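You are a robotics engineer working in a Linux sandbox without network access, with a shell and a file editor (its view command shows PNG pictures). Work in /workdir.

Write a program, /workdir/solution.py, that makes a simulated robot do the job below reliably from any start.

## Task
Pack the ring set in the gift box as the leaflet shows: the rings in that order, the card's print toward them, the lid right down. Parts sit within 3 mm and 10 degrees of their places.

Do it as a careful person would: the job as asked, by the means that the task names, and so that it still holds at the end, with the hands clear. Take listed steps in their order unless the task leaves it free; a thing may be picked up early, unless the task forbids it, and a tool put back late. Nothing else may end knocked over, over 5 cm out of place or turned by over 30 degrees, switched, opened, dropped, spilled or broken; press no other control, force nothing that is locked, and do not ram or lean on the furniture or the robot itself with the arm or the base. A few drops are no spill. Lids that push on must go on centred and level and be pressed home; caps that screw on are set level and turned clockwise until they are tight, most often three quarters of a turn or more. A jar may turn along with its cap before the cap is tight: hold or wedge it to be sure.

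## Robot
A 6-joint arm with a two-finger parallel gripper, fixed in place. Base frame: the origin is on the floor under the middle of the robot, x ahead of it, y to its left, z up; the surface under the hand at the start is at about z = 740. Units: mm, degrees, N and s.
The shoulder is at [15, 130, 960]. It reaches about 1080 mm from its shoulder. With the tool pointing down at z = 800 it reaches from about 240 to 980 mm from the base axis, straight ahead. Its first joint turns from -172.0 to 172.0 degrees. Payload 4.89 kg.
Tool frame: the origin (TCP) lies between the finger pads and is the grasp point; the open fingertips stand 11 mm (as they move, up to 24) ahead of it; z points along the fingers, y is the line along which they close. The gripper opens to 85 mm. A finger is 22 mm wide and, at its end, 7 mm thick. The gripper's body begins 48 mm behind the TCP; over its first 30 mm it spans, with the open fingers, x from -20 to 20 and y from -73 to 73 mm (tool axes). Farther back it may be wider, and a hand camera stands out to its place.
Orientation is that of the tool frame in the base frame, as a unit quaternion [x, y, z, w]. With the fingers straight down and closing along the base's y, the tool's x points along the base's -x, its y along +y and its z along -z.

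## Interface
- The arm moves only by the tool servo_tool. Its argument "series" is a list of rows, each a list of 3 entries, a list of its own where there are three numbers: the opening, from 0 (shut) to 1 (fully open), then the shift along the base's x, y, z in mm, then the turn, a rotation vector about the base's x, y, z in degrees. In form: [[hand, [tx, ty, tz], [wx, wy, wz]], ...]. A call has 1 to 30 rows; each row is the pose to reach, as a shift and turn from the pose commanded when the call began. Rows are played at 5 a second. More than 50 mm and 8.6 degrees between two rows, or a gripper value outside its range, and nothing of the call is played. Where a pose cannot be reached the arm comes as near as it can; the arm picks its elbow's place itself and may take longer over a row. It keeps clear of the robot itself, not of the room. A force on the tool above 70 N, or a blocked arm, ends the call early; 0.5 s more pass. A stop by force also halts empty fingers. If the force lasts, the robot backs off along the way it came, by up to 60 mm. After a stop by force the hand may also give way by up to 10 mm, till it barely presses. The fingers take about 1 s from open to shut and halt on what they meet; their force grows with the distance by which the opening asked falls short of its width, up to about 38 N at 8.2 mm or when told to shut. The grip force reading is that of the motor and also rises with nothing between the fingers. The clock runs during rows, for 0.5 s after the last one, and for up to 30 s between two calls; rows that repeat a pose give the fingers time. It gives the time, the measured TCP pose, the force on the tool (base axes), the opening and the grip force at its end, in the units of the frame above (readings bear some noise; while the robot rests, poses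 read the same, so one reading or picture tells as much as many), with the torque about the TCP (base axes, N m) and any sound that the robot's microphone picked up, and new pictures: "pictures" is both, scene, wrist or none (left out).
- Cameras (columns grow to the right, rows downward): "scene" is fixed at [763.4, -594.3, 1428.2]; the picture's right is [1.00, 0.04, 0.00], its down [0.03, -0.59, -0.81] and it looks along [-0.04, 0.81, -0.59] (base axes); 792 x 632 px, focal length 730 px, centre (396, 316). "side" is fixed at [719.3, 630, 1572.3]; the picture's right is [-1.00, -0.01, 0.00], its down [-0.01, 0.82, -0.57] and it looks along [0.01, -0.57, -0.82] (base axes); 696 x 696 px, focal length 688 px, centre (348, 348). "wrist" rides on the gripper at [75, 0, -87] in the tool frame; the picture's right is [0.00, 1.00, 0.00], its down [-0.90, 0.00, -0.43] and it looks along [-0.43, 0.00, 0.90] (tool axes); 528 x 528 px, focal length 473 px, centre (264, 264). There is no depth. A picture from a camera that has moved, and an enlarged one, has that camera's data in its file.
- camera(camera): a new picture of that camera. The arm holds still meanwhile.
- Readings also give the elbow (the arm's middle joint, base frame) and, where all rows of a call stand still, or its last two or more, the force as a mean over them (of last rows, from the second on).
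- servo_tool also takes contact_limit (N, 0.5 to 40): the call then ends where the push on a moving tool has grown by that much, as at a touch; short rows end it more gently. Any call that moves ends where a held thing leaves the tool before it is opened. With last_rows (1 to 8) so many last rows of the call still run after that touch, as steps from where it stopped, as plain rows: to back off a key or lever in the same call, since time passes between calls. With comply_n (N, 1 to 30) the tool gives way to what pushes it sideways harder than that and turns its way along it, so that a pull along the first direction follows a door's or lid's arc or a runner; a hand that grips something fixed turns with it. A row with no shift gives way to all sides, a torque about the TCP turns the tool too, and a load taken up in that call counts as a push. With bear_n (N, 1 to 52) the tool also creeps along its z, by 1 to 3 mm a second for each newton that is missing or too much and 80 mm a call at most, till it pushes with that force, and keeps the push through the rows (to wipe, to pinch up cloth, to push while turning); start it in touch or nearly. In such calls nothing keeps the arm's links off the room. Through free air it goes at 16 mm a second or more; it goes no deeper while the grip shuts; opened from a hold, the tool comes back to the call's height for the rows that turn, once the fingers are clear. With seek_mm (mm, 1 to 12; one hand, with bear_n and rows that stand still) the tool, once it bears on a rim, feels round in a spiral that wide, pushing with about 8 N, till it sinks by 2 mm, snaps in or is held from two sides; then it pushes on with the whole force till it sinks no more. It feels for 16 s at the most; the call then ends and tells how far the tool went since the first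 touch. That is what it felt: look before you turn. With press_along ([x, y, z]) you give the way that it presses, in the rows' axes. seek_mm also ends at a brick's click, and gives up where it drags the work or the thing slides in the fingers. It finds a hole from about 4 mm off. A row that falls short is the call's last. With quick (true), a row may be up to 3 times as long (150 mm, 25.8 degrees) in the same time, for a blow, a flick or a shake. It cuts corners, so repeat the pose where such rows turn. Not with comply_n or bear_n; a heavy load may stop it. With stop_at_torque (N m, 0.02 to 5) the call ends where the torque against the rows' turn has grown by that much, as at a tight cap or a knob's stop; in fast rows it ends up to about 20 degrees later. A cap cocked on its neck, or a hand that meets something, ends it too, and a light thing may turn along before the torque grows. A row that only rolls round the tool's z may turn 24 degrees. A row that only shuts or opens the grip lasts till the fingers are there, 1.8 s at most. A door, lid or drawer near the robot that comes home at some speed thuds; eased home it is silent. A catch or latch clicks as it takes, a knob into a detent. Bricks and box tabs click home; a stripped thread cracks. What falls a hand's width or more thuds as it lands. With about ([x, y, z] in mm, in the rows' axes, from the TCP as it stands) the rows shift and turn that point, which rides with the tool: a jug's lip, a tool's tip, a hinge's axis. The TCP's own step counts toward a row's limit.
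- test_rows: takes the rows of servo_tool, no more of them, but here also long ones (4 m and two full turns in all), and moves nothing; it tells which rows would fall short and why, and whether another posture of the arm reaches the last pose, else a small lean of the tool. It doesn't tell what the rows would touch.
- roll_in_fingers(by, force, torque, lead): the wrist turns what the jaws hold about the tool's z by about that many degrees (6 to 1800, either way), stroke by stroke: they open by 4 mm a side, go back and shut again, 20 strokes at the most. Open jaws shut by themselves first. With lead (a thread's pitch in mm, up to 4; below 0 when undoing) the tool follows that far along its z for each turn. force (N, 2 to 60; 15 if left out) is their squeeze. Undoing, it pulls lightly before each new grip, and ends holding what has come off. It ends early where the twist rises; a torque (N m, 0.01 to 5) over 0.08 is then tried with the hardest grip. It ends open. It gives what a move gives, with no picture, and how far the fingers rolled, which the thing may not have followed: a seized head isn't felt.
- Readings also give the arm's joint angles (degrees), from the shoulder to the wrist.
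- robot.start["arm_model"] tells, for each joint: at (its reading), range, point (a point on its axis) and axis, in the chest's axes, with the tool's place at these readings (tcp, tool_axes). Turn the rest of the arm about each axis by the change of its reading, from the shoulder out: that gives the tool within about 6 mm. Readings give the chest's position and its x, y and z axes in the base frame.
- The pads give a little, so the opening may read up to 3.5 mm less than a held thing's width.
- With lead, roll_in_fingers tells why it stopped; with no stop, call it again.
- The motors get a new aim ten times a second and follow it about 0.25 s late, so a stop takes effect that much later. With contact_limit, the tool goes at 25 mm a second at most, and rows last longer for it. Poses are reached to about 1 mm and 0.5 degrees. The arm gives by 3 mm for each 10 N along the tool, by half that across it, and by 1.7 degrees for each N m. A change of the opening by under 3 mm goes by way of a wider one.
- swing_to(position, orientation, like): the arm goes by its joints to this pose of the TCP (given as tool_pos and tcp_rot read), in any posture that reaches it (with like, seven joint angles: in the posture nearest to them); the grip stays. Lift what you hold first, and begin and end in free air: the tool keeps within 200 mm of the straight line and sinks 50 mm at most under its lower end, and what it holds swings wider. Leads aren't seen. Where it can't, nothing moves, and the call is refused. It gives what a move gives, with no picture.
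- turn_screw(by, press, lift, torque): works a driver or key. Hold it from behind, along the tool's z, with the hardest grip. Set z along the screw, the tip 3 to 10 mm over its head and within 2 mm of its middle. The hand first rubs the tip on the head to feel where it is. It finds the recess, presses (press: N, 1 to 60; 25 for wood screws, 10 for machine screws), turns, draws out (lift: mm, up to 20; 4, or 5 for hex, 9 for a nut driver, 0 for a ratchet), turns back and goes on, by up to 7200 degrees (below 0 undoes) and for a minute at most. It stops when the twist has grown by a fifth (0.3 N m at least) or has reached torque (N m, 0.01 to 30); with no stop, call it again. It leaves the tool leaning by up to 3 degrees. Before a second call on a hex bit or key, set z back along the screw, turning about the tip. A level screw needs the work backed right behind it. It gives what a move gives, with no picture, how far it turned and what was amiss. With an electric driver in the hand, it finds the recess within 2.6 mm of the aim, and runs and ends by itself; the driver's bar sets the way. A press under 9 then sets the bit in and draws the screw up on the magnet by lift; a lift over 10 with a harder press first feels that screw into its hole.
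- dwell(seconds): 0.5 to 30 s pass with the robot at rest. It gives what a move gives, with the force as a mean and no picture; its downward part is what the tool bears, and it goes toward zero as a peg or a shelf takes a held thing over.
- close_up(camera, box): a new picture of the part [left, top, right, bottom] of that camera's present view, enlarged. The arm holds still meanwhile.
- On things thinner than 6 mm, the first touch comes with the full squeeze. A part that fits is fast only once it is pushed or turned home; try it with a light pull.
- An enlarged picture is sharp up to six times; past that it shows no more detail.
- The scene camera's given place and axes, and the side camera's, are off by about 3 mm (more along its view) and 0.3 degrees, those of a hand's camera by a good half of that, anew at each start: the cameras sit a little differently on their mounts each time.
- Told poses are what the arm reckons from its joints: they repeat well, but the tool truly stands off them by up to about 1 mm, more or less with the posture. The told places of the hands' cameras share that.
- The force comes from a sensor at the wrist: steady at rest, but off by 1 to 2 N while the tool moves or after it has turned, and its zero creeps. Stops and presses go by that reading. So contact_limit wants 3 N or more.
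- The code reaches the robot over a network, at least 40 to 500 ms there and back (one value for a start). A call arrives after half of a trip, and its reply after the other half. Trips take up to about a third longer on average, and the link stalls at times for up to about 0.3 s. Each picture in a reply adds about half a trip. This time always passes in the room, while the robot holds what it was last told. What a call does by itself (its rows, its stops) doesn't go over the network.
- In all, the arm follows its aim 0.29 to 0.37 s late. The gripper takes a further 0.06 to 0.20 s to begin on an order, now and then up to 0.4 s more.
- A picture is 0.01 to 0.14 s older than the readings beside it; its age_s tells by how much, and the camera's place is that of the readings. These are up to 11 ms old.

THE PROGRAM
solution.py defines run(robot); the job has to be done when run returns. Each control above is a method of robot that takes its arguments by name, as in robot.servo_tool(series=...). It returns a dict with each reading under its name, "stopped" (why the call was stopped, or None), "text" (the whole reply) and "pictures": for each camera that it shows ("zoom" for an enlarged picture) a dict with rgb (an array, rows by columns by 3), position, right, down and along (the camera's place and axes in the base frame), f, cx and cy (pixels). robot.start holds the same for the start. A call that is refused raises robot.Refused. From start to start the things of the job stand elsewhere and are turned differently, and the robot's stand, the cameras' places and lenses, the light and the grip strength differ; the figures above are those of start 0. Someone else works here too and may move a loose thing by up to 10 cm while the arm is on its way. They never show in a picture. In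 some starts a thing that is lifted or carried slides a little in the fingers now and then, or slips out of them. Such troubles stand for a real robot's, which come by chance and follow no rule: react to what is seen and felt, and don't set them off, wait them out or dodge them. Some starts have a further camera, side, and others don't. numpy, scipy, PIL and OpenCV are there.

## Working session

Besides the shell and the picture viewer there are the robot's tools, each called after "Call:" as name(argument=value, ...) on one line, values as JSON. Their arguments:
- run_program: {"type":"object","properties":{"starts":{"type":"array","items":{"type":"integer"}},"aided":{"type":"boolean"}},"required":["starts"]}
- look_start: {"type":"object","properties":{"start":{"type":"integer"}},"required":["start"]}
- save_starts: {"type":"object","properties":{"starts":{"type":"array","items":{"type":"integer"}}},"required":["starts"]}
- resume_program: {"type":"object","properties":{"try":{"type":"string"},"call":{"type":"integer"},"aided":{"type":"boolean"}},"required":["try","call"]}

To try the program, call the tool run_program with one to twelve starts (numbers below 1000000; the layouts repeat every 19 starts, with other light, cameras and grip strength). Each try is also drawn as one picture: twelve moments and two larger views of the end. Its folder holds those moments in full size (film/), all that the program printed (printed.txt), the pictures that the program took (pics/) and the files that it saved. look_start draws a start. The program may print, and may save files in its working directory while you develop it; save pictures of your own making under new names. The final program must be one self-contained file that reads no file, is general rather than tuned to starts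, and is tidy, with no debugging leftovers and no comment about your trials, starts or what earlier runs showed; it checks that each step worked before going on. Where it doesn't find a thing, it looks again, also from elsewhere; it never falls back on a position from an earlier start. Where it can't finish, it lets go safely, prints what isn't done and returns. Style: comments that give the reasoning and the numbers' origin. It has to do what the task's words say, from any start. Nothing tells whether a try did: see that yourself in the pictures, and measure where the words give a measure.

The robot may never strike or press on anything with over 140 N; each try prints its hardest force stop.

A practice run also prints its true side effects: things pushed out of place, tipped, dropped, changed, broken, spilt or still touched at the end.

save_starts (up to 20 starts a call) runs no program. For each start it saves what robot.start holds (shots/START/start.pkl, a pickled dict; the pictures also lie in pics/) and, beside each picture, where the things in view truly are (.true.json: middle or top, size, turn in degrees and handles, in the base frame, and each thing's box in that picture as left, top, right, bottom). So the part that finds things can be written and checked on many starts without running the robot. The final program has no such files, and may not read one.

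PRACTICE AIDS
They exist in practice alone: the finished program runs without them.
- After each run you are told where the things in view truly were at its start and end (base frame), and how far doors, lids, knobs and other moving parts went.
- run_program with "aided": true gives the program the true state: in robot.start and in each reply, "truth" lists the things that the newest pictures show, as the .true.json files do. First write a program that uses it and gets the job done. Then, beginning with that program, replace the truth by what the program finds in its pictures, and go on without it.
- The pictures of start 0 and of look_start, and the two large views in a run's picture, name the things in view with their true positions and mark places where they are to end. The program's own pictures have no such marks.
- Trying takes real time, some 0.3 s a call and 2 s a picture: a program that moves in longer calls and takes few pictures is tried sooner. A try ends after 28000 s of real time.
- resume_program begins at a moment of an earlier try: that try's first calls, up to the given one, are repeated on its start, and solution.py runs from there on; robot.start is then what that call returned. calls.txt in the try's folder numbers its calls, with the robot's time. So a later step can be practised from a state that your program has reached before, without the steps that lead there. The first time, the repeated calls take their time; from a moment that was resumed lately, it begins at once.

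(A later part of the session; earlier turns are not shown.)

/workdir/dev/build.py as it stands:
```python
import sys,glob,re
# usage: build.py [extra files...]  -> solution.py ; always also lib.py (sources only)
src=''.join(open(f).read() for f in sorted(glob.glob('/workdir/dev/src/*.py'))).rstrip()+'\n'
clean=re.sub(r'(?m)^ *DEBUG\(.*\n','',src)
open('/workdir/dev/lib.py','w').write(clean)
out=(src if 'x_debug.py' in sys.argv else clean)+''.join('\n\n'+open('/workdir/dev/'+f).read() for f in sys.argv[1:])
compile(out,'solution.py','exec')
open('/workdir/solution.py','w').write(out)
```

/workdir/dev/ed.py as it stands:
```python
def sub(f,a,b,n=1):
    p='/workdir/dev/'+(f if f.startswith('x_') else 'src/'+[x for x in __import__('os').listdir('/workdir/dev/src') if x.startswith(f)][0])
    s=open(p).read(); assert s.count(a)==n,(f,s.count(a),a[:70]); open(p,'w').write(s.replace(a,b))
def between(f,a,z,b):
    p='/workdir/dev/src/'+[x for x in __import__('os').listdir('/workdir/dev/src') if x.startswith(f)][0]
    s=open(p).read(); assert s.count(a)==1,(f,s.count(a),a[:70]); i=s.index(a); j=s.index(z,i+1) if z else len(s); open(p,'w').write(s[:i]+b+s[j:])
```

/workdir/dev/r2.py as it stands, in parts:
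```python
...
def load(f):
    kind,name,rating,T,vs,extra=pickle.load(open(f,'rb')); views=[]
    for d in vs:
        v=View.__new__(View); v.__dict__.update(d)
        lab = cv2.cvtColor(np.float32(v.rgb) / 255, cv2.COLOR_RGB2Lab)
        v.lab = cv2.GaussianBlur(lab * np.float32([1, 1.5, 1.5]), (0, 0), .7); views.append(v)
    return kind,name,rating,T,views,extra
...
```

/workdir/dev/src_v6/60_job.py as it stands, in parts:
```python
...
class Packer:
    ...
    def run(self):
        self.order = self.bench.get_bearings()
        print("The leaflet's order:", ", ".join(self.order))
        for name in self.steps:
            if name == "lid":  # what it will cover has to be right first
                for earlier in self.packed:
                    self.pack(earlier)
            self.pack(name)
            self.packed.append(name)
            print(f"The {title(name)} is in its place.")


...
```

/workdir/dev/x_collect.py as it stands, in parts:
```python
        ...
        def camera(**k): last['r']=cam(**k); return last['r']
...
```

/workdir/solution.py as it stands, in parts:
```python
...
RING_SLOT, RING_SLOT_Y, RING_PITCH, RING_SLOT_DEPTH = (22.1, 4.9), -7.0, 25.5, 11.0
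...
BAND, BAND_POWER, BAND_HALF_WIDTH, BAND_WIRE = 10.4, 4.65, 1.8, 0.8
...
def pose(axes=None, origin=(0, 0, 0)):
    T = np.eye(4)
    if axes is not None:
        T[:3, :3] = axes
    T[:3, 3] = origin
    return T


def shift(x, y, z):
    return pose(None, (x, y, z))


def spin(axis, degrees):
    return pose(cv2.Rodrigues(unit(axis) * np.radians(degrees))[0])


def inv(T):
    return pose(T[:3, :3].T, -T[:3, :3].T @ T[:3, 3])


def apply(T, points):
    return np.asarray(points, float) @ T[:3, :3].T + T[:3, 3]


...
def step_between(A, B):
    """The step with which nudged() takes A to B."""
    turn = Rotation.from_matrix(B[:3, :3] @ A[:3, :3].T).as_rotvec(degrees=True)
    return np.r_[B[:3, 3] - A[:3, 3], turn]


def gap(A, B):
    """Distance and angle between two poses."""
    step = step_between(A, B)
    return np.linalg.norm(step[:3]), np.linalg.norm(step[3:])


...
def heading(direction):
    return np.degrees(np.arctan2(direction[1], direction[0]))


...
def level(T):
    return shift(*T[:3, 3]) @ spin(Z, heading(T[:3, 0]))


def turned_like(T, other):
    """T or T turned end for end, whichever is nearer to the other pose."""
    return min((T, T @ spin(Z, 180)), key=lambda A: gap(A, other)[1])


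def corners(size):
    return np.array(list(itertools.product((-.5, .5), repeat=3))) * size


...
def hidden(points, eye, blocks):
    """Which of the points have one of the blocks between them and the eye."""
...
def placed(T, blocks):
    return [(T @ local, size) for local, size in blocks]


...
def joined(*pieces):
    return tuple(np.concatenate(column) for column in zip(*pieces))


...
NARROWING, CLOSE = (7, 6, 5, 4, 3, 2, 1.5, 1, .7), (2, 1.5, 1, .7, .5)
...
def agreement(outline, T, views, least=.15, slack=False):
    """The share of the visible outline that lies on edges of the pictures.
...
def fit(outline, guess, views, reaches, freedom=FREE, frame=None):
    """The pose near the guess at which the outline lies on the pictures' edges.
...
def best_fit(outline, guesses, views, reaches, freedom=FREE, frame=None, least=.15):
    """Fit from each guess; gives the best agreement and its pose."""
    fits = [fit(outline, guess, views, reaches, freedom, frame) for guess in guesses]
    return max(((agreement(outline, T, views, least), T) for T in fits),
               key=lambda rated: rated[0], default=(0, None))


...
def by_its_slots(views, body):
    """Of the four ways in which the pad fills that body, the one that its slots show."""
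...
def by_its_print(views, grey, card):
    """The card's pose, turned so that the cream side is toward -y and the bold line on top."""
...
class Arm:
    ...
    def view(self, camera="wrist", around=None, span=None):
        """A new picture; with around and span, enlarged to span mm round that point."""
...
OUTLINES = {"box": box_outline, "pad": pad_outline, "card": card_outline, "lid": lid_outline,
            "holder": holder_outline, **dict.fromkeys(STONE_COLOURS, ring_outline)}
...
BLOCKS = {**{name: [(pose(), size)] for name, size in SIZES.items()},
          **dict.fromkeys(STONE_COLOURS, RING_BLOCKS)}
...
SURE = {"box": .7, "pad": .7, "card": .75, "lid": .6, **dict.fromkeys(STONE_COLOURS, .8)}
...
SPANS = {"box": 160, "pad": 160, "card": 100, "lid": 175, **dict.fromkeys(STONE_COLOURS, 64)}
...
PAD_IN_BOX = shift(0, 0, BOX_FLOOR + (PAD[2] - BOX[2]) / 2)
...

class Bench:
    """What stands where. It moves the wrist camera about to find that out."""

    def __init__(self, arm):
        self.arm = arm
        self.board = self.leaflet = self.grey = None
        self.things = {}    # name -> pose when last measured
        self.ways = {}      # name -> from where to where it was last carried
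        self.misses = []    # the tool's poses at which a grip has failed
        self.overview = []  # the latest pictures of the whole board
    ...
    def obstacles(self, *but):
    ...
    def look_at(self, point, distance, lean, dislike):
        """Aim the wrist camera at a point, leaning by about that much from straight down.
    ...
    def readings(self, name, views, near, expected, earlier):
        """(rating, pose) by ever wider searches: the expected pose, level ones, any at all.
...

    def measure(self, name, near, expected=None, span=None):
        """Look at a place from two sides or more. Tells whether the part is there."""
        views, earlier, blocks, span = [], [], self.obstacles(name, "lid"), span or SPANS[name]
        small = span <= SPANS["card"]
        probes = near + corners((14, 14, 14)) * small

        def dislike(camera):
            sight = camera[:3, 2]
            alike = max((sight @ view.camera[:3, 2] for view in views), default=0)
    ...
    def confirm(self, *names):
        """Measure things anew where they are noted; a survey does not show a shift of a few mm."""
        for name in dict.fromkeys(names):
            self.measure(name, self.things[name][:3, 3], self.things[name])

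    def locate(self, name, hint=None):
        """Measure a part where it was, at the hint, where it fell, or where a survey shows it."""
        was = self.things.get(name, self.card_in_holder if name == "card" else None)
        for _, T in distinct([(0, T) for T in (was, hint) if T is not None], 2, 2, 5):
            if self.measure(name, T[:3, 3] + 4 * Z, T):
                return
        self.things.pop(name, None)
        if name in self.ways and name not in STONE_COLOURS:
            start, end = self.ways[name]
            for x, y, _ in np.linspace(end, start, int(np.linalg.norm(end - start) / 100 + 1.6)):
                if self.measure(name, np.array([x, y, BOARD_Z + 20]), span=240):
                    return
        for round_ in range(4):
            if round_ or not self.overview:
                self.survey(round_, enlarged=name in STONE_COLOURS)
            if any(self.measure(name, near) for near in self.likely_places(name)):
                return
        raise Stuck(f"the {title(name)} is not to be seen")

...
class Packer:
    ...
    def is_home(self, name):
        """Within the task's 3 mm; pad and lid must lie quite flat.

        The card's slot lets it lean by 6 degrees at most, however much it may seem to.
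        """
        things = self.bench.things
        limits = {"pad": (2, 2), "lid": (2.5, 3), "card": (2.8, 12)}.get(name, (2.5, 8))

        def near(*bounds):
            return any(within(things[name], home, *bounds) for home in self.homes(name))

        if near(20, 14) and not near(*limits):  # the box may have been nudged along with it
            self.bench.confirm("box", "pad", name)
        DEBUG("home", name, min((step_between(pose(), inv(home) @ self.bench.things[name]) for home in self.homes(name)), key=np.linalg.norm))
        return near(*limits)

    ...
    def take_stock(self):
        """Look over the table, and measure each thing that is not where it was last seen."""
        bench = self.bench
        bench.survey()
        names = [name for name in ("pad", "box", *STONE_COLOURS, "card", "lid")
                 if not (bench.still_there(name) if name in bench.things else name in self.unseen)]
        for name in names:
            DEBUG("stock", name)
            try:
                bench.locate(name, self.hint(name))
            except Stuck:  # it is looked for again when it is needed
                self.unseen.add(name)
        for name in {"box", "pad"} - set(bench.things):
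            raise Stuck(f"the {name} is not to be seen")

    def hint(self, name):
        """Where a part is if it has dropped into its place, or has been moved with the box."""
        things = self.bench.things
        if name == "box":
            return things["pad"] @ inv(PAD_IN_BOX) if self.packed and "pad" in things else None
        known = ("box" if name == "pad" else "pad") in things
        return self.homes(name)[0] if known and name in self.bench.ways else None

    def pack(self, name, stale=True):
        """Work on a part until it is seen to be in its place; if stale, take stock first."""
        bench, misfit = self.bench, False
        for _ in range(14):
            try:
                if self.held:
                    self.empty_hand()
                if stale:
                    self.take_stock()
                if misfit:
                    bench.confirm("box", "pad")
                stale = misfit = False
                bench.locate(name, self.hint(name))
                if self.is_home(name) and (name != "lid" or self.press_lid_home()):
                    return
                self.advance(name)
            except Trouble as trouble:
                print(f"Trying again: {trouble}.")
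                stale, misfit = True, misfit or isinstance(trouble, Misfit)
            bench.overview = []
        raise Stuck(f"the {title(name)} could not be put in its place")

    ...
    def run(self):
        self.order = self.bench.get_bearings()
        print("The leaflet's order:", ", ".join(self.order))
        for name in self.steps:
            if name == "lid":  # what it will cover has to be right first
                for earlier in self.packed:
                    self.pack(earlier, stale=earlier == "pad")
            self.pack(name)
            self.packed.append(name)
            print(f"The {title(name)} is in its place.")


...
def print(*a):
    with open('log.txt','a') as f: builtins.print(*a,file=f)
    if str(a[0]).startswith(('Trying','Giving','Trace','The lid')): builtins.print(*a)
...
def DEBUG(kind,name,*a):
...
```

```bash
cd /workdir/dev; cat > e_tmp.py <<'E'
from ed import *
between('50','''    def measure(self, name, near, expected=None, span=None):''','''    def locate(self, name, hint=None):''','''    def close_views(self, near, span, blocks, lean=28, face=None):
        """Look at a place from four sides in turn; yields the pictures so far, from two on.

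        With face, the normal of a flat part, its two sides are seen by turns.
        """
        views, small = [], span <= SPANS["card"]
        probes = near + corners((14, 14, 14)) * small

        def dislike(camera):
            sight = camera[:3, 2]
            alike = max((sight @ view.camera[:3, 2] for view in views), default=0)
            cost = 1200 * max(0, alike - .8) + 60 * hidden(probes, camera[:3, 3], blocks).mean()
            return cost + 200 * (face is not None and (-1) ** len(views) * sight @ face < .25)

        for _ in range(4):
            self.look_at(near, 200 if small else 225, lean, dislike)
            views.append(self.arm.view("wrist", near, span))
            views[-1].blocks += blocks
            if len(views) > 1:
                yield views

    def measure(self, name, near, expected=None, span=None):
        """Look for a part at a place, and note its pose. Tells whether it is there."""
        earlier, span, lean = [], span or SPANS[name], 35 if name == "card" else 28
        face = expected[:3, 1] if name == "card" and expected is not None else None
        for views in self.close_views(near, span, self.obstacles(name, "lid"), lean, face):
            best = 0
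            for rating, T in self.readings(name, views, near, expected, earlier):
                if rating > SURE[name] - .05 * (len(views) - 2):
                    self.things[name] = (by_its_print(views, self.grey, T) if name == "card" else
                                         by_its_slots(views, T) if name == "pad" else
                                         level(T) if name == "box" else T)
                    return True
                best = max(best, rating)
            if best < .35 and len(views) > 1 + (span > SPANS[name]):
                break
        return False

    def follow_box(self, contents):
        """Measure box and contents as one body that may have slid. Tells whether it is there.

        One by one they are easily fitted to each other's edges, which run side by side.
        """
        was, names = self.things["box"], ("box", *contents)
        members = {name: inv(was) @ T for name, T in self.things.items() if name in names}
        outline = joint_outline(members)
        guesses = [was @ shift(x, y, 0) for x in (0, -7, 7, -14, 14) for y in (0, -7, 7)]
        for views in self.close_views(was[:3, 3], SPANS["lid"], self.obstacles(*names, "lid")):
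            _, box = best_fit(outline, guesses, views, NARROWING, (9, 9, .1, .01, .01, 9))
            DEBUG("followed", "box", agreement(outline, box, views, slack=True), len(views), box[:3, 3], heading(box[:3, 0]))
            if agreement(outline, box, views, slack=True) > SURE["box"] - .05 * (len(views) - 1):
                self.things.update({name: box @ T for name, T in members.items()})
                return True
        return False

''')
sub('50','''class Bench:
''','''def joint_outline(members):
    """The outline of several parts (name -> pose), less what they hide of each other."""
    @functools.lru_cache(maxsize=None)
    def seen_from(*eye):
        pieces = []
        for name, T in members.items():
            points, along, outward = OUTLINES[name](apply(inv(T), eye))
            points, along, outward = apply(T, points), along @ T[:3, :3].T, outward @ T[:3, :3].T
            others = [placed(members[other], BLOCKS[other]) for other in members if other != name]
            free = ~hidden(points, np.array(eye), itertools.chain(*others))
            pieces.append((points[free], along[free], outward[free]))
        return joined(*pieces)
    return lambda eye: seen_from(*np.round(eye, -1))  # it hardly changes within 10 mm


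class Bench:
''')
sub('60','''            self.bench.confirm("box", "pad", name)
''','''            self.bench.follow_box([other for other in self.packed if other != name])
            self.bench.measure(name, things[name][:3, 3], things[name])
''')
sub('60','''                bench.locate(name, self.hint(name))
            except Stuck''','''                self.find(name)
            except Stuck''')
sub('60','''                bench.locate(name, self.hint(name))
                if self.is_home''','''                self.find(name)
                if self.is_home''')
sub('60','''                if stale:
                    self.take_stock()
                if misfit:
                    bench.confirm("box", "pad")
''','''                if misfit:  # a survey does not show a shift of a few mm
                    bench.follow_box(self.packed)
                if stale:
                    self.take_stock()
''')
sub('60','''    def pack(self, name, stale=True):
        """Work on a part until it is seen to be in its place; if stale, take stock first."""
        bench, misfit = self.bench, False
''','''    def find(self, name):
        if not (name in ("box", "pad") and self.packed and self.bench.follow_box(self.packed)):
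            self.bench.locate(name, self.hint(name))

    def pack(self, name):
        """Work on a part until it is seen to be in its place."""
        bench, stale, misfit = self.bench, name not in self.packed, False
''')
sub('60','''self.pack(earlier, stale=earlier == "pad")''','''self.pack(earlier)''')
E
python3 e_tmp.py; python3 build.py; awk 'length>100' ../solution.py
cat > r5.py <<'E'
from r2 import *
import re
rng=np.random.default_rng(0); order=['green','orange','purple','teal']
for run in sorted(glob.glob('/workdir/runs/04[346]_*'))[int(sys.argv[1])::2]:
    packed=[]; n=0
    for l in open(run+'/log.txt'):
        m=re.match(r'The (\w+).* is in its',l)
        if m: packed.append(m.group(1))
        m=re.search(r'expect (pad|box) #(\d+) ([\d.]+)/2 at \[(.*?)\] yaw (\S+) tilt \S+( TRUE \[(.*?)\] (\S+))?',l)
        if not(m and len(packed)>=(6 if '046' not in run else 1)) or n>3: continue
        n+=1
        kind,name,rating,T,views,extra=load(run+'/d%03d.pkl'%int(m.group(2)))
        c=np.array(m.group(7).split(','),float) if m.group(6) else T[:3,3]; yaw=float(m.group(8) or m.group(5))
        true=turned_like(shift(c[0],c[1],760)@spin(Z,yaw),spin(Z,-45))
        j=lambda: shift(*rng.uniform(-.5,.5,3))
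        mem={'box':pose(),'pad':j()@PAD_IN_BOX}; seat=PAD_IN_BOX
        for k,o in enumerate(order): mem[o]=seat@shift((k-1.5)*RING_PITCH,RING_SLOT_Y,BAND+2)@j()
        mem['card']=seat@shift(0,16,16)@j()
        mem={k:v for k,v in mem.items() if k in ['box']+packed}
        for v in views: v.blocks=v.blocks[:10]
        d=rng.uniform(0,10); a=rng.uniform(0,6.28); was=shift(d*np.cos(a),d*np.sin(a),0)@true@spin(Z,rng.uniform(-5,5))
        t0=time.time(); o=joint_outline(mem)
        guesses = [was @ shift(x, y, 0) for x in (0, -7, 7, -14, 14) for y in (0, -7, 7)]
        fits=[fit(o,g,views,NARROWING,(9,9,.1,.01,.01,9)) for g in guesses]; R=[agreement(o,F,views) for F in fits]; B=fits[np.argmax(R)]; t=time.time()-t0
        wrong=max([agreement(o,F,views,slack=True) for F in fits if gap(F,B)[0]>1.5],default=0)
        print(run[-13:],len(packed),'%.2f wrong %.2f'%(agreement(o,B,views,slack=True),wrong),step_between(true,B)[[0,1,2,5]],sum(gap(F,B)[0]<1 for F in fits),'%.1fs'%t)
E
export OMP_NUM_THREADS=1; (python3 r5.py 0 > /tmp/a.txt & python3 r5.py 1 > /tmp/b.txt; wait); sort /tmp/a.txt /tmp/b.txt; grep -h "home green" ../runs/044_start12[456]/log.txt
```

```text
/043_start112 6 0.56 wrong 0.24 [-0.3  -0.58 -0.06  0.1 ] 2 1.2s
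/043_start113 6 0.48 wrong 0.23 [-0.03 -0.2  -0.05 -0.36] 2 1.2s
/043_start114 6 0.60 wrong 0.33 [-0.06 -0.19 -0.27  0.11] 3 1.1s
/043_start115 6 0.58 wrong 0.35 [-0.03 -0.44 -0.26 -0.08] 4 1.1s
/043_start117 6 0.62 wrong 0.34 [ 0.04  0.06 -0.11  0.08] 4 1.1s
/043_start118 6 0.57 wrong 0.28 [ 0.13  0.18 -0.09 -0.05] 4 1.1s
/043_start119 6 0.64 wrong 0.30 [ 0.14  0.23 -0.38 -0.11] 4 1.2s
/043_start120 6 0.57 wrong 0.20 [-0.32 -0.24 -0.21  0.4 ] 4 1.2s
/043_start121 6 0.58 wrong 0.35 [-0.07 -0.03 -0.15  0.18] 3 1.2s
/043_start122 6 0.57 wrong 0.36 [-0.12 -0.08 -0.06  0.07] 3 1.2s
/043_start123 6 0.43 wrong 0.17 [ 0.32  0.44 -0.04  0.25] 3 1.2s
/044_start124 6 0.63 wrong 0.31 [ 0.11  0.23 -0.29  0.19] 4 1.2s
/044_start125 6 0.47 wrong 0.20 [ 0.04 -0.09 -0.14 -0.48] 4 1.1s
/044_start126 6 0.57 wrong 0.28 [-0.21  0.06 -0.01 -0.15] 4 1.2s
/044_start127 6 0.44 wrong 0.21 [ 0.26  0.22 -0.07 -0.41] 2 1.1s
/044_start128 6 0.47 wrong 0.21 [-0.86 -0.8  -0.09  0.72] 4 1.1s
/044_start129 6 0.61 wrong 0.31 [-0.4  -0.03  0.05  0.22] 4 1.1s
/044_start130 6 0.53 wrong 0.26 [-0.27 -0.03 -0.   -0.17] 3 1.1s
/044_start131 6 0.59 wrong 0.29 [-0.02  0.18 -0.25  0.39] 3 1.3s
/044_start132 6 0.57 wrong 0.28 [-0.06  0.09 -0.17  0.37] 3 1.2s
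/044_start133 6 0.55 wrong 0.31 [ 0.08 -0.34  0.08 -0.29] 3 1.3s
/044_start134 6 0.55 wrong 0.31 [ 0.15 -0.23 -0.03  0.19] 3 1.3s
/044_start135 6 0.53 wrong 0.29 [-0.2  -0.87 -0.13 -0.24] 3 1.2s
046_start1110 3 0.68 wrong 0.48 [-1.22  0.44 -0.16 -0.41] 2 0.9s
046_start1110 3 0.72 wrong 0.53 [-1.57  0.27 -0.13 -0.51] 2 1.0s
046_start1110 5 0.59 wrong 0.40 [-1.82 -0.44 -0.04 -0.45] 2 1.0s
046_start1110 5 0.66 wrong 0.41 [-0.9  -0.65 -0.15 -0.33] 3 1.2s
046_start1111 5 0.48 wrong 0.34 [-0.98 -0.05  0.02  0.31] 1 1.2s
046_start1111 5 0.54 wrong 0.29 [-0.85  0.1  -0.03  0.24] 3 1.1s
046_start1111 5 0.56 wrong 0.37 [-0.59 -0.13 -0.08  0.41] 2 0.8s
046_start1111 5 0.60 wrong 0.35 [-0.25 -0.19  0.03  0.21] 2 0.7s
046_start1112 2 0.74 wrong 0.51 [-0.36  0.07 -0.23 -0.02] 3 0.5s
046_start1112 2 0.75 wrong 0.42 [-0.01 -0.94 -0.16 -0.06] 4 0.5s
046_start1112 3 0.61 wrong 0.41 [-0.52  0.81 -0.11 -0.38] 2 0.6s
046_start1112 3 0.67 wrong 0.44 [ 0.72 -0.61 -0.17 -0.28] 2 0.6s
046_start1113 3 0.70 wrong 0.46 [ 0.35  0.06  0.07 -0.  ] 3 0.6s
046_start1113 3 0.73 wrong 0.48 [ 0.38 -1.12  0.06 -0.02] 3 0.6s
046_start1113 5 0.54 wrong 0.32 [ 1.6  -1.11 -0.09 -0.01] 2 0.9s
046_start1113 5 0.57 wrong 0.38 [ 0.18 -0.98  0.14  0.02] 2 1.0s
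046_start1114 2 0.72 wrong 0.53 [ 0.47  1.44 -0.14 -0.53] 4 0.6s
046_start1114 2 0.74 wrong 0.54 [ 0.73  0.78 -0.13 -0.02] 4 0.7s
046_start1114 2 0.77 wrong 0.47 [-0.05  0.96 -0.06  0.7 ] 3 0.8s
046_start1114 2 0.79 wrong 0.59 [-0.03  0.77 -0.09  0.6 ] 3 0.6s
046_start1115 2 0.71 wrong 0.48 [-1.1   0.62 -0.16 -0.2 ] 4 0.6s
046_start1115 2 0.80 wrong 0.57 [ 0.11  0.73 -0.2  -0.15] 4 0.6s
046_start1115 2 0.82 wrong 0.62 [ 0.12  1.13 -0.25  0.01] 4 0.7s
046_start1115 3 0.70 wrong 0.50 [-1.37  1.36 -0.17 -0.  ] 4 0.8s
046_start1116 2 0.77 wrong 0.57 [ 0.56 -0.38  0.04  0.2 ] 4 0.7s
046_start1116 2 0.80 wrong 0.55 [ 0.25 -0.28 -0.13  0.18] 4 0.7s
046_start1116 5 0.57 wrong 0.30 [-0.1   0.03  0.05 -0.09] 4 0.9s
046_start1116 5 0.59 wrong 0.33 [ 0.16 -0.09 -0.02 -0.28] 3 0.9s
046_start1117 2 0.80 wrong 0.58 [-0.05 -2.05  0.04 -0.37] 4 0.6s
046_start1117 2 0.84 wrong 0.57 [-0.49 -1.84 -0.01 -0.34] 4 0.6s
046_start1117 2 0.87 wrong 0.55 [-0.57 -1.77 -0.08 -0.33] 4 0.6s
046_start1117 5 0.61 wrong 0.36 [-0.22 -1.9   0.02  0.1 ] 2 0.9s
[127 278s] home green [ 70.34 127.04 -15.3    0.08  -0.08 -32.13] w 85.0 0.0 F [-3.0, -2.0, -2.7]
[150 318s] home green [-0.42 -0.03 -0.72  0.63  0.62 -0.16] w 85.3 0.0 F [-1.9, -1.0, -1.8]
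[308 617s] home green [-0.62  0.34 -0.08  0.52  0.49  0.06] w 85.0 0.0 F [4.6, 3.0, 3.1]
[150 328s] home green [115.18 178.23 -26.33   0.15  -0.9   36.47] w 85.0 0.0 F [0.2, -2.0, -1.8]
[175 369s] home green [ 0.46 -0.3   0.3   0.02 -0.06 -0.4 ] w 85.0 0.1 F [-0.6, 1.0, 1.4]
[372 721s] home green [ 0.39 -0.08  0.04 -1.06  0.3  -0.81] w 85.0 0.0 F [0.1, -4.0, -3.3]
[117 264s] home green [ 60.17  14.45 -15.33  -0.28   1.09  32.67] w 85.2 0.1 F [3.4, -0.6, -4.5]
[141 308s] home green [ 0.03 -0.49 -0.19  0.5  -0.22  0.27] w 84.7 0.1 F [-3.3, 0.9, 4.3]
[353 746s] home green [-0.06 -0.31 -0.09  0.88  0.18  0.47] w 85.2 0.1 F [6.7, -2.0, -11.4]
```

```bash
cd /workdir/dev; python3 - <<'E'
s=open('r5.py').read()
s=s.replace("        print(run[-13:]","""        def pr(F):
            vs=[copy.copy(v) for v in views]
            for v in vs: v.blocks=v.blocks+[b for k in mem if k!='pad' for b in placed(F@mem[k],BLOCKS[k])]
            return agreement(pad_outline,F@mem['pad'],vs,slack=True)
        print('pad %.2f wrong %.2f'%(pr(B),max([pr(F) for F in fits if gap(F,B)[0]>2],default=0)),run[-13:]""")
open('r6.py','w').write(s)
E
export OMP_NUM_THREADS=1; (python3 r6.py 0 > /tmp/a.txt & python3 r6.py 1 > /tmp/b.txt; wait); sort /tmp/a.txt /tmp/b.txt | cut -c1-52 | paste - - 
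```

```text
pad 0.41 wrong 0.20 /044_start128 6 0.47 wrong 0.21 	pad 0.61 wrong 0.40 046_start1111 5 0.48 wrong 0.34 
pad 0.62 wrong 0.35 /043_start112 6 0.56 wrong 0.24 	pad 0.63 wrong 0.30 /043_start123 6 0.43 wrong 0.17 
pad 0.69 wrong 0.35 046_start1111 5 0.54 wrong 0.29 	pad 0.75 wrong 0.47 /043_start120 6 0.57 wrong 0.20 
pad 0.78 wrong 0.27 /044_start125 6 0.47 wrong 0.20 	pad 0.80 wrong 0.36 /044_start127 6 0.44 wrong 0.21 
pad 0.81 wrong 0.34 /043_start113 6 0.48 wrong 0.23 	pad 0.81 wrong 0.54 046_start1116 5 0.57 wrong 0.30 
pad 0.82 wrong 0.48 /044_start124 6 0.63 wrong 0.31 	pad 0.82 wrong 0.49 046_start1112 3 0.61 wrong 0.41 
pad 0.83 wrong 0.47 /044_start135 6 0.53 wrong 0.29 	pad 0.83 wrong 0.56 046_start1112 3 0.67 wrong 0.44 
pad 0.83 wrong 0.56 046_start1116 5 0.59 wrong 0.33 	pad 0.85 wrong 0.62 046_start1115 3 0.70 wrong 0.50 
pad 0.86 wrong 0.47 /043_start118 6 0.57 wrong 0.28 	pad 0.87 wrong 0.46 /044_start129 6 0.61 wrong 0.31 
pad 0.87 wrong 0.57 /044_start133 6 0.55 wrong 0.31 	pad 0.87 wrong 0.61 046_start1110 3 0.72 wrong 0.53 
pad 0.88 wrong 0.45 /043_start119 6 0.64 wrong 0.30 	pad 0.88 wrong 0.46 /044_start131 6 0.59 wrong 0.29 
pad 0.88 wrong 0.49 /044_start126 6 0.57 wrong 0.28 	pad 0.88 wrong 0.50 /043_start121 6 0.58 wrong 0.35 
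pad 0.88 wrong 0.53 046_start1110 3 0.68 wrong 0.48 	pad 0.88 wrong 0.59 046_start1111 5 0.60 wrong 0.35 
pad 0.88 wrong 0.61 046_start1117 5 0.61 wrong 0.36 	pad 0.88 wrong 0.62 046_start1113 3 0.70 wrong 0.46 
pad 0.88 wrong 0.64 046_start1113 3 0.73 wrong 0.48 	pad 0.88 wrong 0.66 046_start1111 5 0.56 wrong 0.37 
pad 0.89 wrong 0.48 /044_start132 6 0.57 wrong 0.28 	pad 0.89 wrong 0.55 /043_start114 6 0.60 wrong 0.33 
pad 0.90 wrong 0.62 046_start1116 2 0.80 wrong 0.55 	pad 0.90 wrong 0.67 046_start1114 2 0.74 wrong 0.54 
pad 0.90 wrong 0.67 046_start1116 2 0.77 wrong 0.57 	pad 0.90 wrong 0.69 046_start1113 5 0.57 wrong 0.38 
pad 0.91 wrong 0.57 /043_start122 6 0.57 wrong 0.36 	pad 0.91 wrong 0.61 046_start1113 5 0.54 wrong 0.32 
pad 0.92 wrong 0.50 /043_start115 6 0.58 wrong 0.35 	pad 0.92 wrong 0.57 /044_start134 6 0.55 wrong 0.31 
pad 0.93 wrong 0.53 /044_start130 6 0.53 wrong 0.26 	pad 0.93 wrong 0.67 046_start1110 5 0.66 wrong 0.41 
pad 0.95 wrong 0.53 /043_start117 6 0.62 wrong 0.34 	pad 0.95 wrong 0.62 046_start1112 2 0.75 wrong 0.42 
pad 0.96 wrong 0.61 046_start1114 2 0.77 wrong 0.47 	pad 0.96 wrong 0.71 046_start1112 2 0.74 wrong 0.51 
pad 0.96 wrong 0.76 046_start1114 2 0.79 wrong 0.59 	pad 0.96 wrong 0.76 046_start1115 2 0.71 wrong 0.48 
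pad 0.96 wrong 0.77 046_start1110 5 0.59 wrong 0.40 	pad 0.96 wrong 0.80 046_start1115 2 0.82 wrong 0.62 
pad 0.97 wrong 0.71 046_start1117 2 0.87 wrong 0.55 	pad 0.97 wrong 0.74 046_start1117 2 0.84 wrong 0.57 
pad 0.97 wrong 0.77 046_start1114 2 0.72 wrong 0.53 	pad 0.97 wrong 0.78 046_start1115 2 0.80 wrong 0.57 
pad 0.98 wrong 0.71 046_start1117 2 0.80 wrong 0.58 	
```

```bash
cd /workdir/dev; cat > e_tmp.py <<'E'
from ed import *
between('50','def joint_outline(members):','class Bench:','''def joint_outline(members, eye):
    """Box and pad among the members (name -> pose), less what the other members hide."""
    pieces = []
    for name in sorted({"box", "pad"} & set(members)):
        T = members[name]
        points, along, outward = OUTLINES[name](apply(inv(T), eye))
        points, along, outward = apply(T, points), along @ T[:3, :3].T, outward @ T[:3, :3].T
        others = [placed(members[other], BLOCKS[other]) for other in members if other != name]
        free = ~hidden(points, eye, itertools.chain(*others))
        pieces.append((points[free], along[free], outward[free]))
    return joined(*pieces)


''')
between('50','        outline = joint_outline(members)','''                self.things.update({name: box @ T''','''        outline = functools.partial(joint_outline, members)
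        guesses = [was @ shift(x, y, 0) for x in range(-28, 29, 7) for y in (0, -7, 7)]
        for views in self.close_views(was[:3, 3], SPANS["lid"], self.obstacles(*names, "lid")):
            _, box = best_fit(outline, guesses, views, NARROWING, (9, 9, .1, .01, .01, 9))
            DEBUG("followed", "box", agreement(outline, box, views, slack=True), len(views), box[:3, 3], heading(box[:3, 0]))
            if agreement(outline, box, views, slack=True) > SURE["box"] - .05 * len(views):
''')
E
python3 e_tmp.py; python3 build.py; sed -i 's/o=joint_outline(mem)/o=functools.partial(joint_outline,mem)/; s/for x in (0, -7, 7, -14, 14)/for x in range(-28,29,7)/' r5.py
export OMP_NUM_THREADS=1; (python3 r5.py 0 > /tmp/a.txt & python3 r5.py 1 > /tmp/b.txt; wait); sort -k3 /tmp/a.txt /tmp/b.txt | cut -c10- | paste - -
```

```text
t123 6 0.64 wrong 0.42 [ 0.38  0.62 -0.05 -0.07] 4 2.0s	1111 5 0.64 wrong 0.45 [-0.89  0.11  0.06  0.15] 2 2.2s
t126 6 0.66 wrong 0.38 [ 0.02  0.06 -0.   -0.16] 2 2.1s	t112 6 0.69 wrong 0.38 [-0.52 -0.5   0.06  0.01] 2 2.0s
1113 5 0.70 wrong 0.50 [ 1.26 -0.8  -0.01 -0.02] 2 2.1s	1111 5 0.71 wrong 0.38 [-0.89  0.18  0.01  0.06] 3 2.0s
1112 3 0.71 wrong 0.51 [-0.46  0.69 -0.09 -0.29] 2 1.9s	1111 5 0.72 wrong 0.48 [-0.44 -0.1   0.1   0.25] 3 2.1s
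1111 5 0.72 wrong 0.49 [-0.61  0.06 -0.09  0.32] 6 2.2s	t131 6 0.73 wrong 0.35 [ 0.05  0.2  -0.13  0.03] 4 2.0s
t135 6 0.75 wrong 0.44 [ 0.09 -0.25 -0.09  0.06] 2 2.1s	t119 6 0.76 wrong 0.39 [ 0.41  0.39 -0.09  0.01] 4 2.1s
t127 6 0.76 wrong 0.41 [-0.43  0.03 -0.16 -0.05] 3 2.0s	t124 6 0.76 wrong 0.42 [ 0.09  0.34 -0.1   0.17] 4 2.1s
1110 3 0.76 wrong 0.44 [-1.33  0.5  -0.11 -0.41] 3 1.9s	1113 5 0.76 wrong 0.56 [ 0.16 -0.83  0.13  0.03] 2 2.1s
t113 6 0.77 wrong 0.43 [-0.08  0.17  0.04  0.02] 2 2.0s	t125 6 0.77 wrong 0.44 [ 0.05  0.38 -0.15 -0.04] 3 2.0s
t122 6 0.78 wrong 0.53 [-0.24 -0.12 -0.08  0.04] 4 2.0s	1116 5 0.79 wrong 0.53 [ 0.13 -0.15 -0.   -0.18] 4 2.1s
1114 2 0.79 wrong 0.59 [ 0.72  0.77 -0.14  0.01] 4 2.0s	t115 6 0.79 wrong 0.59 [-0.29 -0.29 -0.13  0.09] 4 2.0s
1115 2 0.79 wrong 0.60 [-1.13  0.64 -0.17 -0.19] 4 1.8s	t120 6 0.80 wrong 0.43 [ 0.12  0.16  0.13 -0.06] 4 2.1s
t118 6 0.80 wrong 0.44 [ 0.04  0.28 -0.12 -0.1 ] 4 2.1s	1112 3 0.80 wrong 0.57 [ 0.85 -0.72 -0.14 -0.29] 2 2.0s
1117 5 0.80 wrong 0.57 [-0.08 -1.98  0.02  0.1 ] 2 2.0s	1116 5 0.81 wrong 0.52 [-0.15  0.03  0.07 -0.12] 4 2.1s
1113 3 0.81 wrong 0.58 [ 0.27  0.15  0.07 -0.01] 2 2.1s	t114 6 0.82 wrong 0.46 [ 0.22 -0.28 -0.12  0.06] 4 2.0s
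t128 6 0.82 wrong 0.50 [-0.18  0.35 -0.19 -0.06] 4 2.1s	t129 6 0.83 wrong 0.44 [-0.33 -0.02  0.08  0.1 ] 4 2.0s
1112 2 0.83 wrong 0.55 [-0.35  0.06 -0.24 -0.02] 4 1.7s	1114 2 0.83 wrong 0.61 [ 0.44  1.48 -0.12 -0.53] 4 2.0s
t134 6 0.84 wrong 0.42 [ 0.26 -0.39 -0.03  0.08] 6 2.1s	t132 6 0.84 wrong 0.45 [-0.15  0.08 -0.09  0.09] 4 2.0s
t117 6 0.84 wrong 0.51 [-0.11  0.08 -0.01  0.07] 4 2.1s	t130 6 0.84 wrong 0.51 [-0.29 -0.01  0.02  0.06] 3 2.0s
1115 3 0.84 wrong 0.59 [-1.26  1.3  -0.16 -0.06] 4 1.8s	t133 6 0.86 wrong 0.44 [ 0.15 -0.5   0.19 -0.09] 6 2.0s
1114 2 0.86 wrong 0.53 [-0.16  1.04 -0.04  0.68] 3 1.9s	1110 5 0.86 wrong 0.72 [-1.89 -0.28 -0.04 -0.48] 2 2.0s
t121 6 0.87 wrong 0.48 [-0.26 -0.26 -0.2  -0.02] 5 2.0s	1112 2 0.87 wrong 0.51 [ 0.01 -0.97 -0.14 -0.07] 4 1.8s
1113 3 0.87 wrong 0.62 [ 0.36 -1.08  0.08 -0.02] 3 1.9s	1110 3 0.87 wrong 0.66 [-1.63  0.33 -0.15 -0.51] 2 2.0s
1116 2 0.88 wrong 0.66 [ 0.71 -0.53  0.01  0.21] 5 1.9s	1115 2 0.88 wrong 0.69 [ 0.11  0.74 -0.19 -0.15] 4 1.7s
1116 2 0.89 wrong 0.63 [ 0.28 -0.33 -0.14  0.21] 5 2.0s	1110 5 0.90 wrong 0.64 [-1.03 -0.52 -0.12 -0.48] 4 1.9s
1114 2 0.90 wrong 0.71 [-0.06  0.81 -0.07  0.6 ] 3 1.8s	1117 2 0.91 wrong 0.71 [-0.11 -2.01  0.05 -0.36] 5 1.7s
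1117 2 0.93 wrong 0.70 [-0.43 -1.87 -0.03 -0.36] 4 1.8s	1115 2 0.95 wrong 0.74 [ 0.14  1.14 -0.25 -0.02] 4 1.7s
1117 2 0.96 wrong 0.67 [-0.57 -1.75 -0.09 -0.36] 4 1.8s	
```

```bash
cd /workdir/dev; sed -i "s/^_when=.*/_when={_r2.choice(['pick pad','pick orange','after purple','pick lid']),_r2.choice(['pick card','after card','after card'])}/" x_nudge.py; python3 build.py x_debug.py x_nudge.py
```

```text
(no output)
```

Call:
run_program(starts=[1110,1111,1116,144,1118,1119,1120,1121], aided=true)

```text
start 1110: the program ran to its end; ended at 1425 s after 643 calls; force stops 0; side effects: none; picture: runs/047_start1110/film.png
truly, at the start (base frame, mm): ring pad middle [585.0, 210.0, 763.0], turned -125.0 degrees; green stone ring middle [474.0, -3.0, 744.0], turned 163.0 degrees; orange stone ring middle [420.0, 99.0, 744.0], turned -147.0 degrees; purple stone ring middle [600.0, 107.0, 766.0], turned 8.0 degrees; teal stone ring middle [472.0, 165.0, 766.0], turned 28.0 degrees; care card middle [750.0, -98.0, 771.0], turned -45.0 degrees; clear lid middle [832.0, -5.0, 770.0], turned -172.0 degrees; pink stone ring middle [556.0, 96.0, 772.0], turned -45.0 degrees; ring packing board middle [697.0, 47.0, 754.0], turned -45.0 degrees; blue gift box middle [725.0, 75.0, 760.0], turned -45.0 degrees
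truly, at the end (base frame, mm): ring pad middle [720.0, 67.0, 767.0], turned -42.0 degrees; green stone ring middle [687.0, 87.0, 781.0], turned 137.0 degrees; orange stone ring middle [706.0, 70.0, 781.0], turned 137.0 degrees; purple stone ring middle [725.0, 53.0, 781.0], turned -42.0 degrees; teal stone ring middle [744.0, 36.0, 781.0], turned -42.0 degrees; care card middle [731.0, 79.0, 783.0], turned -42.0 degrees; clear lid middle [720.0, 67.0, 786.0], turned 138.0 degrees; blue gift box middle [719.0, 67.0, 760.0], turned -42.0 degrees; ring packing board middle [697.0, 47.0, 754.0], turned -45.0 degrees; pink stone ring middle [556.0, 96.0, 772.0], turned -45.0 degrees; ring set leaflet middle [949.0, 256.0, 873.0], turned -45.0 degrees
Trace NUDGE pick pad 3 5.5
Trying again: the pad does not go in.
Trying again: the orange ring is no longer where it was.
Trace NUDGE pick card 5 6.2
Trying again: the pad is no longer where it was.
The lid is in its place.

start 1111: the program ran to its end; ended at 1276 s after 632 calls; force stops 0; side effects: none; picture: runs/047_start1111/film.png
truly, at the start (base frame, mm): ring pad middle [654.0, 238.0, 762.0], turned -144.0 degrees; green stone ring middle [486.0, 30.0, 754.0], turned -140.0 degrees; orange stone ring middle [403.0, 162.0, 744.0], turned 49.0 degrees; purple stone ring middle [532.0, 78.0, 766.0], turned -134.0 degrees; teal stone ring middle [525.0, 201.0, 766.0], turned -60.0 degrees; care card middle [715.0, -63.0, 771.0], turned -45.0 degrees; clear lid middle [849.0, -41.0, 770.0], turned 75.0 degrees; pink stone ring middle [520.0, 132.0, 772.0], turned -45.0 degrees; blue gift box middle [690.0, 110.0, 760.0], turned -45.0 degrees; ring packing board middle [662.0, 82.0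, 754.0], turned -45.0 degrees; ring set leaflet middle [897.0, 278.0, 873.0], turned -48.0 degrees
truly, at the end (base frame, mm): ring pad middle [689.0, 107.0, 767.0], turned -42.0 degrees; green stone ring middle [657.0, 127.0, 781.0], turned -42.0 degrees; orange stone ring middle [675.0, 110.0, 781.0], turned 138.0 degrees; purple stone ring middle [694.0, 93.0, 781.0], turned -41.0 degrees; teal stone ring middle [714.0, 77.0, 781.0], turned -42.0 degrees; care card middle [701.0, 119.0, 783.0], turned -42.0 degrees; clear lid middle [689.0, 107.0, 786.0], turned 138.0 degrees; blue gift box middle [689.0, 108.0, 760.0], turned -41.0 degrees; ring packing board middle [662.0, 82.0, 754.0], turned -45.0 degrees; pink stone ring middle [520.0, 132.0, 772.0], turned -45.0 degrees; ring set leaflet middle [897.0, 278.0, 873.0], turned -48.0 degrees
Trace NUDGE pick pad 4 3.1
Trying again: stopped in row 14: the held thing left the tool.
Trying again: the pad does not go in.
Trying again: the orange ring is no longer where it was.
Trying again: stopped in row 18: the held thing left the tool.
Trace NUDGE after card 5 5.7
The lid is in its place.

start 1116: the program ran to its end; ended at 943 s after 494 calls; force stops 0; side effects: none; picture: runs/047_start1116/film.png
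truly, at the start (base frame, mm): ring pad middle [665.0, 208.0, 763.0], turned -171.0 degrees; green stone ring middle [610.0, -70.0, 754.0], turned 81.0 degrees; orange stone ring middle [532.0, 38.0, 744.0], turned 121.0 degrees; purple stone ring middle [657.0, -161.0, 744.0], turned 150.0 degrees; teal stone ring middle [673.0, 102.0, 766.0], turned -172.0 degrees; care card middle [821.0, -169.0, 771.0], turned -45.0 degrees; clear lid middle [983.0, -159.0, 769.0], turned -152.0 degrees; pink stone ring middle [626.0, 25.0, 772.0], turned -45.0 degrees; ring packing board middle [768.0, -24.0, 754.0], turned -45.0 degrees
truly, at the end (base frame, mm): ring pad middle [795.0, -4.0, 767.0], turned -41.0 degrees; green stone ring middle [762.0, 16.0, 781.0], turned 138.0 degrees; orange stone ring middle [782.0, -1.0, 781.0], turned -41.0 degrees; purple stone ring middle [800.0, -18.0, 781.0], turned 138.0 degrees; teal stone ring middle [819.0, -35.0, 781.0], turned 139.0 degrees; care card middle [806.0, 8.0, 783.0], turned -41.0 degrees; clear lid middle [796.0, -4.0, 786.0], turned -41.0 degrees; blue gift box middle [795.0, -4.0, 760.0], turned -41.0 degrees; ring packing board middle [768.0, -24.0, 754.0], turned -45.0 degrees; pink stone ring middle [627.0, 25.0, 772.0], turned -45.0 degrees; ring set leaflet middle [983.0, 168.0, 873.0], turned -42.0 degrees
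Trace NUDGE after card 0 3.3
Trace NUDGE pick lid 5 7.9
Trying again: the pad is no longer where it was.
The lid is in its place.

start 144: the program ran to its end; ended at 1094 s after 698 calls; force stops 0; side effects: none; picture: runs/047_start144/film.png
truly, at the start (base frame, mm): ring pad middle [650.0, 269.0, 763.0], turned 77.0 degrees; green stone ring middle [556.0, 53.0, 754.0], turned -9.0 degrees; orange stone ring middle [547.0, 238.0, 744.0], turned -63.0 degrees; purple stone ring middle [618.0, 58.0, 766.0], turned 175.0 degrees; teal stone ring middle [569.0, 108.0, 766.0], turned 148.0 degrees; care card middle [821.0, -98.0, 771.0], turned -45.0 degrees; clear lid middle [918.0, 10.0, 770.0], turned 140.0 degrees; pink stone ring middle [626.0, 96.0, 772.0], turned -45.0 degrees; ring packing board middle [768.0, 47.0, 754.0], turned -45.0 degrees; blue gift box middle [796.0, 75.0, 760.0], turned -45.0 degrees
truly, at the end (base frame, mm): ring pad middle [789.0, 67.0, 767.0], turned -43.0 degrees; green stone ring middle [757.0, 88.0, 781.0], turned -45.0 degrees; orange stone ring middle [775.0, 71.0, 781.0], turned -43.0 degrees; purple stone ring middle [794.0, 54.0, 781.0], turned 137.0 degrees; teal stone ring middle [813.0, 36.0, 781.0], turned 136.0 degrees; care card middle [800.0, 79.0, 783.0], turned -44.0 degrees; clear lid middle [789.0, 67.0, 786.0], turned 136.0 degrees; blue gift box middle [789.0, 67.0, 760.0], turned -43.0 degrees; ring packing board middle [768.0, 47.0, 754.0], turned -45.0 degrees; pink stone ring middle [627.0, 96.0, 772.0], turned -45.0 degrees; ring set leaflet middle [980.0, 287.0, 873.0], turned -46.0 degrees
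Trace NUDGE pick pad 3 7.1
Trying again: the pad does not go in.
Trace NUDGE pick card 5 5.7
Trying again: the pad is no longer where it was.
The lid is in its place.

start 1118: the program ran to its end; ended at 1197 s after 749 calls; force stops 0; side effects: none; picture: runs/047_start1118/film.png
truly, at the start (base frame, mm): ring pad middle [499.0, 249.0, 758.0], turned 15.0 degrees; green stone ring middle [633.0, 40.0, 754.0], turned 165.0 degrees; orange stone ring middle [534.0, 189.0, 744.0], turned 122.0 degrees; purple stone ring middle [704.0, 77.0, 766.0], turned 149.0 degrees; teal stone ring middle [568.0, 141.0, 744.0], turned -62.0 degrees; care card middle [821.0, -28.0, 771.0], turned -45.0 degrees; clear lid middle [863.0, 40.0, 770.0], turned -148.0 degrees
truly, at the end (base frame, mm): ring pad middle [784.0, 152.0, 767.0], turned -44.0 degrees; green stone ring middle [752.0, 174.0, 781.0], turned 136.0 degrees; orange stone ring middle [770.0, 156.0, 781.0], turned -45.0 degrees; purple stone ring middle [788.0, 138.0, 781.0], turned 135.0 degrees; teal stone ring middle [807.0, 121.0, 781.0], turned -45.0 degrees; care card middle [796.0, 163.0, 783.0], turned -44.0 degrees; clear lid middle [784.0, 152.0, 786.0], turned 136.0 degrees; blue gift box middle [785.0, 152.0, 760.0], turned -44.0 degrees; ring packing board middle [768.0, 117.0, 754.0], turned -45.0 degrees; pink stone ring middle [627.0, 167.0, 772.0], turned -45.0 degrees; ring set leaflet middle [958.0, 330.0, 873.0], turned -31.0 degrees
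Trace NUDGE pick orange 1 7.4
Trying again: the orange ring does not go in.
Trying again: the pad is no longer where it was.
Trace NUDGE after card 1 6.4
The lid is in its place.

start 1119: the program ran to its end; ended at 1209 s after 604 calls; force stops 0; side effects: none; picture: runs/047_start1119/film.png
truly, at the start (base frame, mm): ring pad middle [623.0, 271.0, 763.0], turned -132.0 degrees; green stone ring middle [642.0, 140.0, 766.0], turned 49.0 degrees; orange stone ring middle [447.0, 111.0, 744.0], turned 79.0 degrees; purple stone ring middle [546.0, 48.0, 744.0], turned 24.0 degrees; teal stone ring middle [509.0, 256.0, 744.0], turned 117.0 degrees; care card middle [786.0, -63.0, 771.0], turned -45.0 degrees; clear lid middle [863.0, 33.0, 770.0], turned -108.0 degrees; pink stone ring middle [591.0, 132.0, 772.0], turned -45.0 degrees; ring packing board middle [733.0, 82.0, 754.0], turned -45.0 degrees; blue gift box middle [761.0, 110.0, 760.0], turned -45.0 degrees
truly, at the end (base frame, mm): ring pad middle [773.0, 122.0, 767.0], turned -45.0 degrees; green stone ring middle [741.0, 144.0, 781.0], turned 135.0 degrees; orange stone ring middle [759.0, 126.0, 781.0], turned 135.0 degrees; purple stone ring middle [777.0, 108.0, 781.0], turned -46.0 degrees; teal stone ring middle [795.0, 90.0, 781.0], turned 134.0 degrees; care card middle [784.0, 132.0, 783.0], turned -45.0 degrees; clear lid middle [772.0, 122.0, 786.0], turned -45.0 degrees; blue gift box middle [772.0, 122.0, 760.0], turned -45.0 degrees; ring packing board middle [733.0, 82.0, 754.0], turned -45.0 degrees; ring set leaflet middle [906.0, 256.0, 873.0], turned -46.0 degrees; pink stone ring middle [591.0, 132.0, 772.0], turned -45.0 degrees
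Trace NUDGE pick pad 2 7.9
Trying again: the pad does not go in.
Trace NUDGE after card 2 7.5
The lid is in its place.

start 1120: the program ran to its end; ended at 1038 s after 465 calls; force stops 0; side effects: none; picture: runs/047_start1120/film.png
truly, at the start (base frame, mm): ring pad middle [576.0, 166.0, 759.0], turned -114.0 degrees; green stone ring middle [684.0, -71.0, 766.0], turned 104.0 degrees; orange stone ring middle [520.0, 74.0, 766.0], turned 127.0 degrees; purple stone ring middle [615.0, -123.0, 754.0], turned -6.0 degrees; teal stone ring middle [559.0, 59.0, 766.0], turned 139.0 degrees; care card middle [786.0, -204.0, 771.0], turned -45.0 degrees; clear lid middle [965.0, -156.0, 769.0], turned -157.0 degrees
truly, at the end (base frame, mm): ring pad middle [768.0, -32.0, 767.0], turned -43.0 degrees; green stone ring middle [736.0, -11.0, 781.0], turned 136.0 degrees; orange stone ring middle [755.0, -29.0, 781.0], turned 136.0 degrees; purple stone ring middle [773.0, -46.0, 781.0], turned -44.0 degrees; teal stone ring middle [792.0, -63.0, 781.0], turned 136.0 degrees; care card middle [779.0, -20.0, 783.0], turned -42.0 degrees; clear lid middle [768.0, -32.0, 786.0], turned 137.0 degrees; blue gift box middle [768.0, -31.0, 760.0], turned -42.0 degrees; ring packing board middle [733.0, -59.0, 754.0], turned -45.0 degrees; pink stone ring middle [591.0, -10.0, 772.0], turned -45.0 degrees; ring set leaflet middle [946.0, 169.0, 873.0], turned -36.0 degrees
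Trace NUDGE pick orange 4 6.6
Trying again: the pad is no longer where it was.
Trace NUDGE after card 0 5.0
The lid is in its place.

start 1121: the program ran to its end; ended at 1407 s after 695 calls; force stops 0; side effects: none; picture: runs/047_start1121/film.png
truly, at the start (base frame, mm): ring pad middle [663.0, 325.0, 763.0], turned -81.0 degrees; green stone ring middle [673.0, 59.0, 753.0], turned -134.0 degrees; orange stone ring middle [587.0, 220.0, 750.0], turned -40.0 degrees; purple stone ring middle [720.0, 178.0, 766.0], turned -86.0 degrees; teal stone ring middle [610.0, 149.0, 744.0], turned -40.0 degrees; care card middle [856.0, 8.0, 771.0], turned -45.0 degrees; clear lid middle [1015.0, -16.0, 768.0], turned 11.0 degrees; pink stone ring middle [662.0, 202.0, 772.0], turned -45.0 degrees; ring packing board middle [803.0, 153.0, 754.0], turned -45.0 degrees; blue gift box middle [832.0, 181.0, 760.0], turned -45.0 degrees
truly, at the end (base frame, mm): ring pad middle [832.0, 181.0, 767.0], turned -44.0 degrees; green stone ring middle [800.0, 202.0, 781.0], turned 136.0 degrees; orange stone ring middle [818.0, 185.0, 781.0], turned -44.0 degrees; purple stone ring middle [836.0, 167.0, 781.0], turned -45.0 degrees; teal stone ring middle [854.0, 149.0, 781.0], turned -46.0 degrees; care card middle [844.0, 192.0, 783.0], turned -44.0 degrees; clear lid middle [833.0, 181.0, 786.0], turned 135.0 degrees; blue gift box middle [832.0, 181.0, 760.0], turned -44.0 degrees; ring packing board middle [803.0, 153.0, 754.0], turned -45.0 degrees; pink stone ring middle [662.0, 202.0, 772.0], turned -45.0 degrees; ring set leaflet middle [988.0, 403.0, 873.0], turned -45.0 degrees
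Trace NUDGE pick pad 3 8.7
Trying again: the pad does not go in.
Trace NUDGE after card 2 7.6
The lid is in its place.
```

```bash
cd /workdir/dev; rm -rf src_v6; cp -r src src_v6; grep -h followed ../runs/047*/log.txt | cut -c1-60 | awk '{printf "%.2f/%s ", $5,$6}'; sed -i "s/^DROP=.*/DROP={'pad':[.4],'green':[.5],'teal':[.5],'card':[.4],'lid':[.6]}/" x_drop.py; python3 build.py x_debug.py x_drop.py
```

```text
0.93/2 0.94/2 0.91/2 0.95/2 0.79/2 0.84/2 0.83/2 0.90/2 0.80/2 0.81/2 0.80/2 0.76/2 0.79/2 0.96/2 0.90/2 0.85/2 0.90/2 0.78/2 0.82/2 0.94/2 0.87/2 0.82/2 0.96/2 0.81/2 0.84/2 
```

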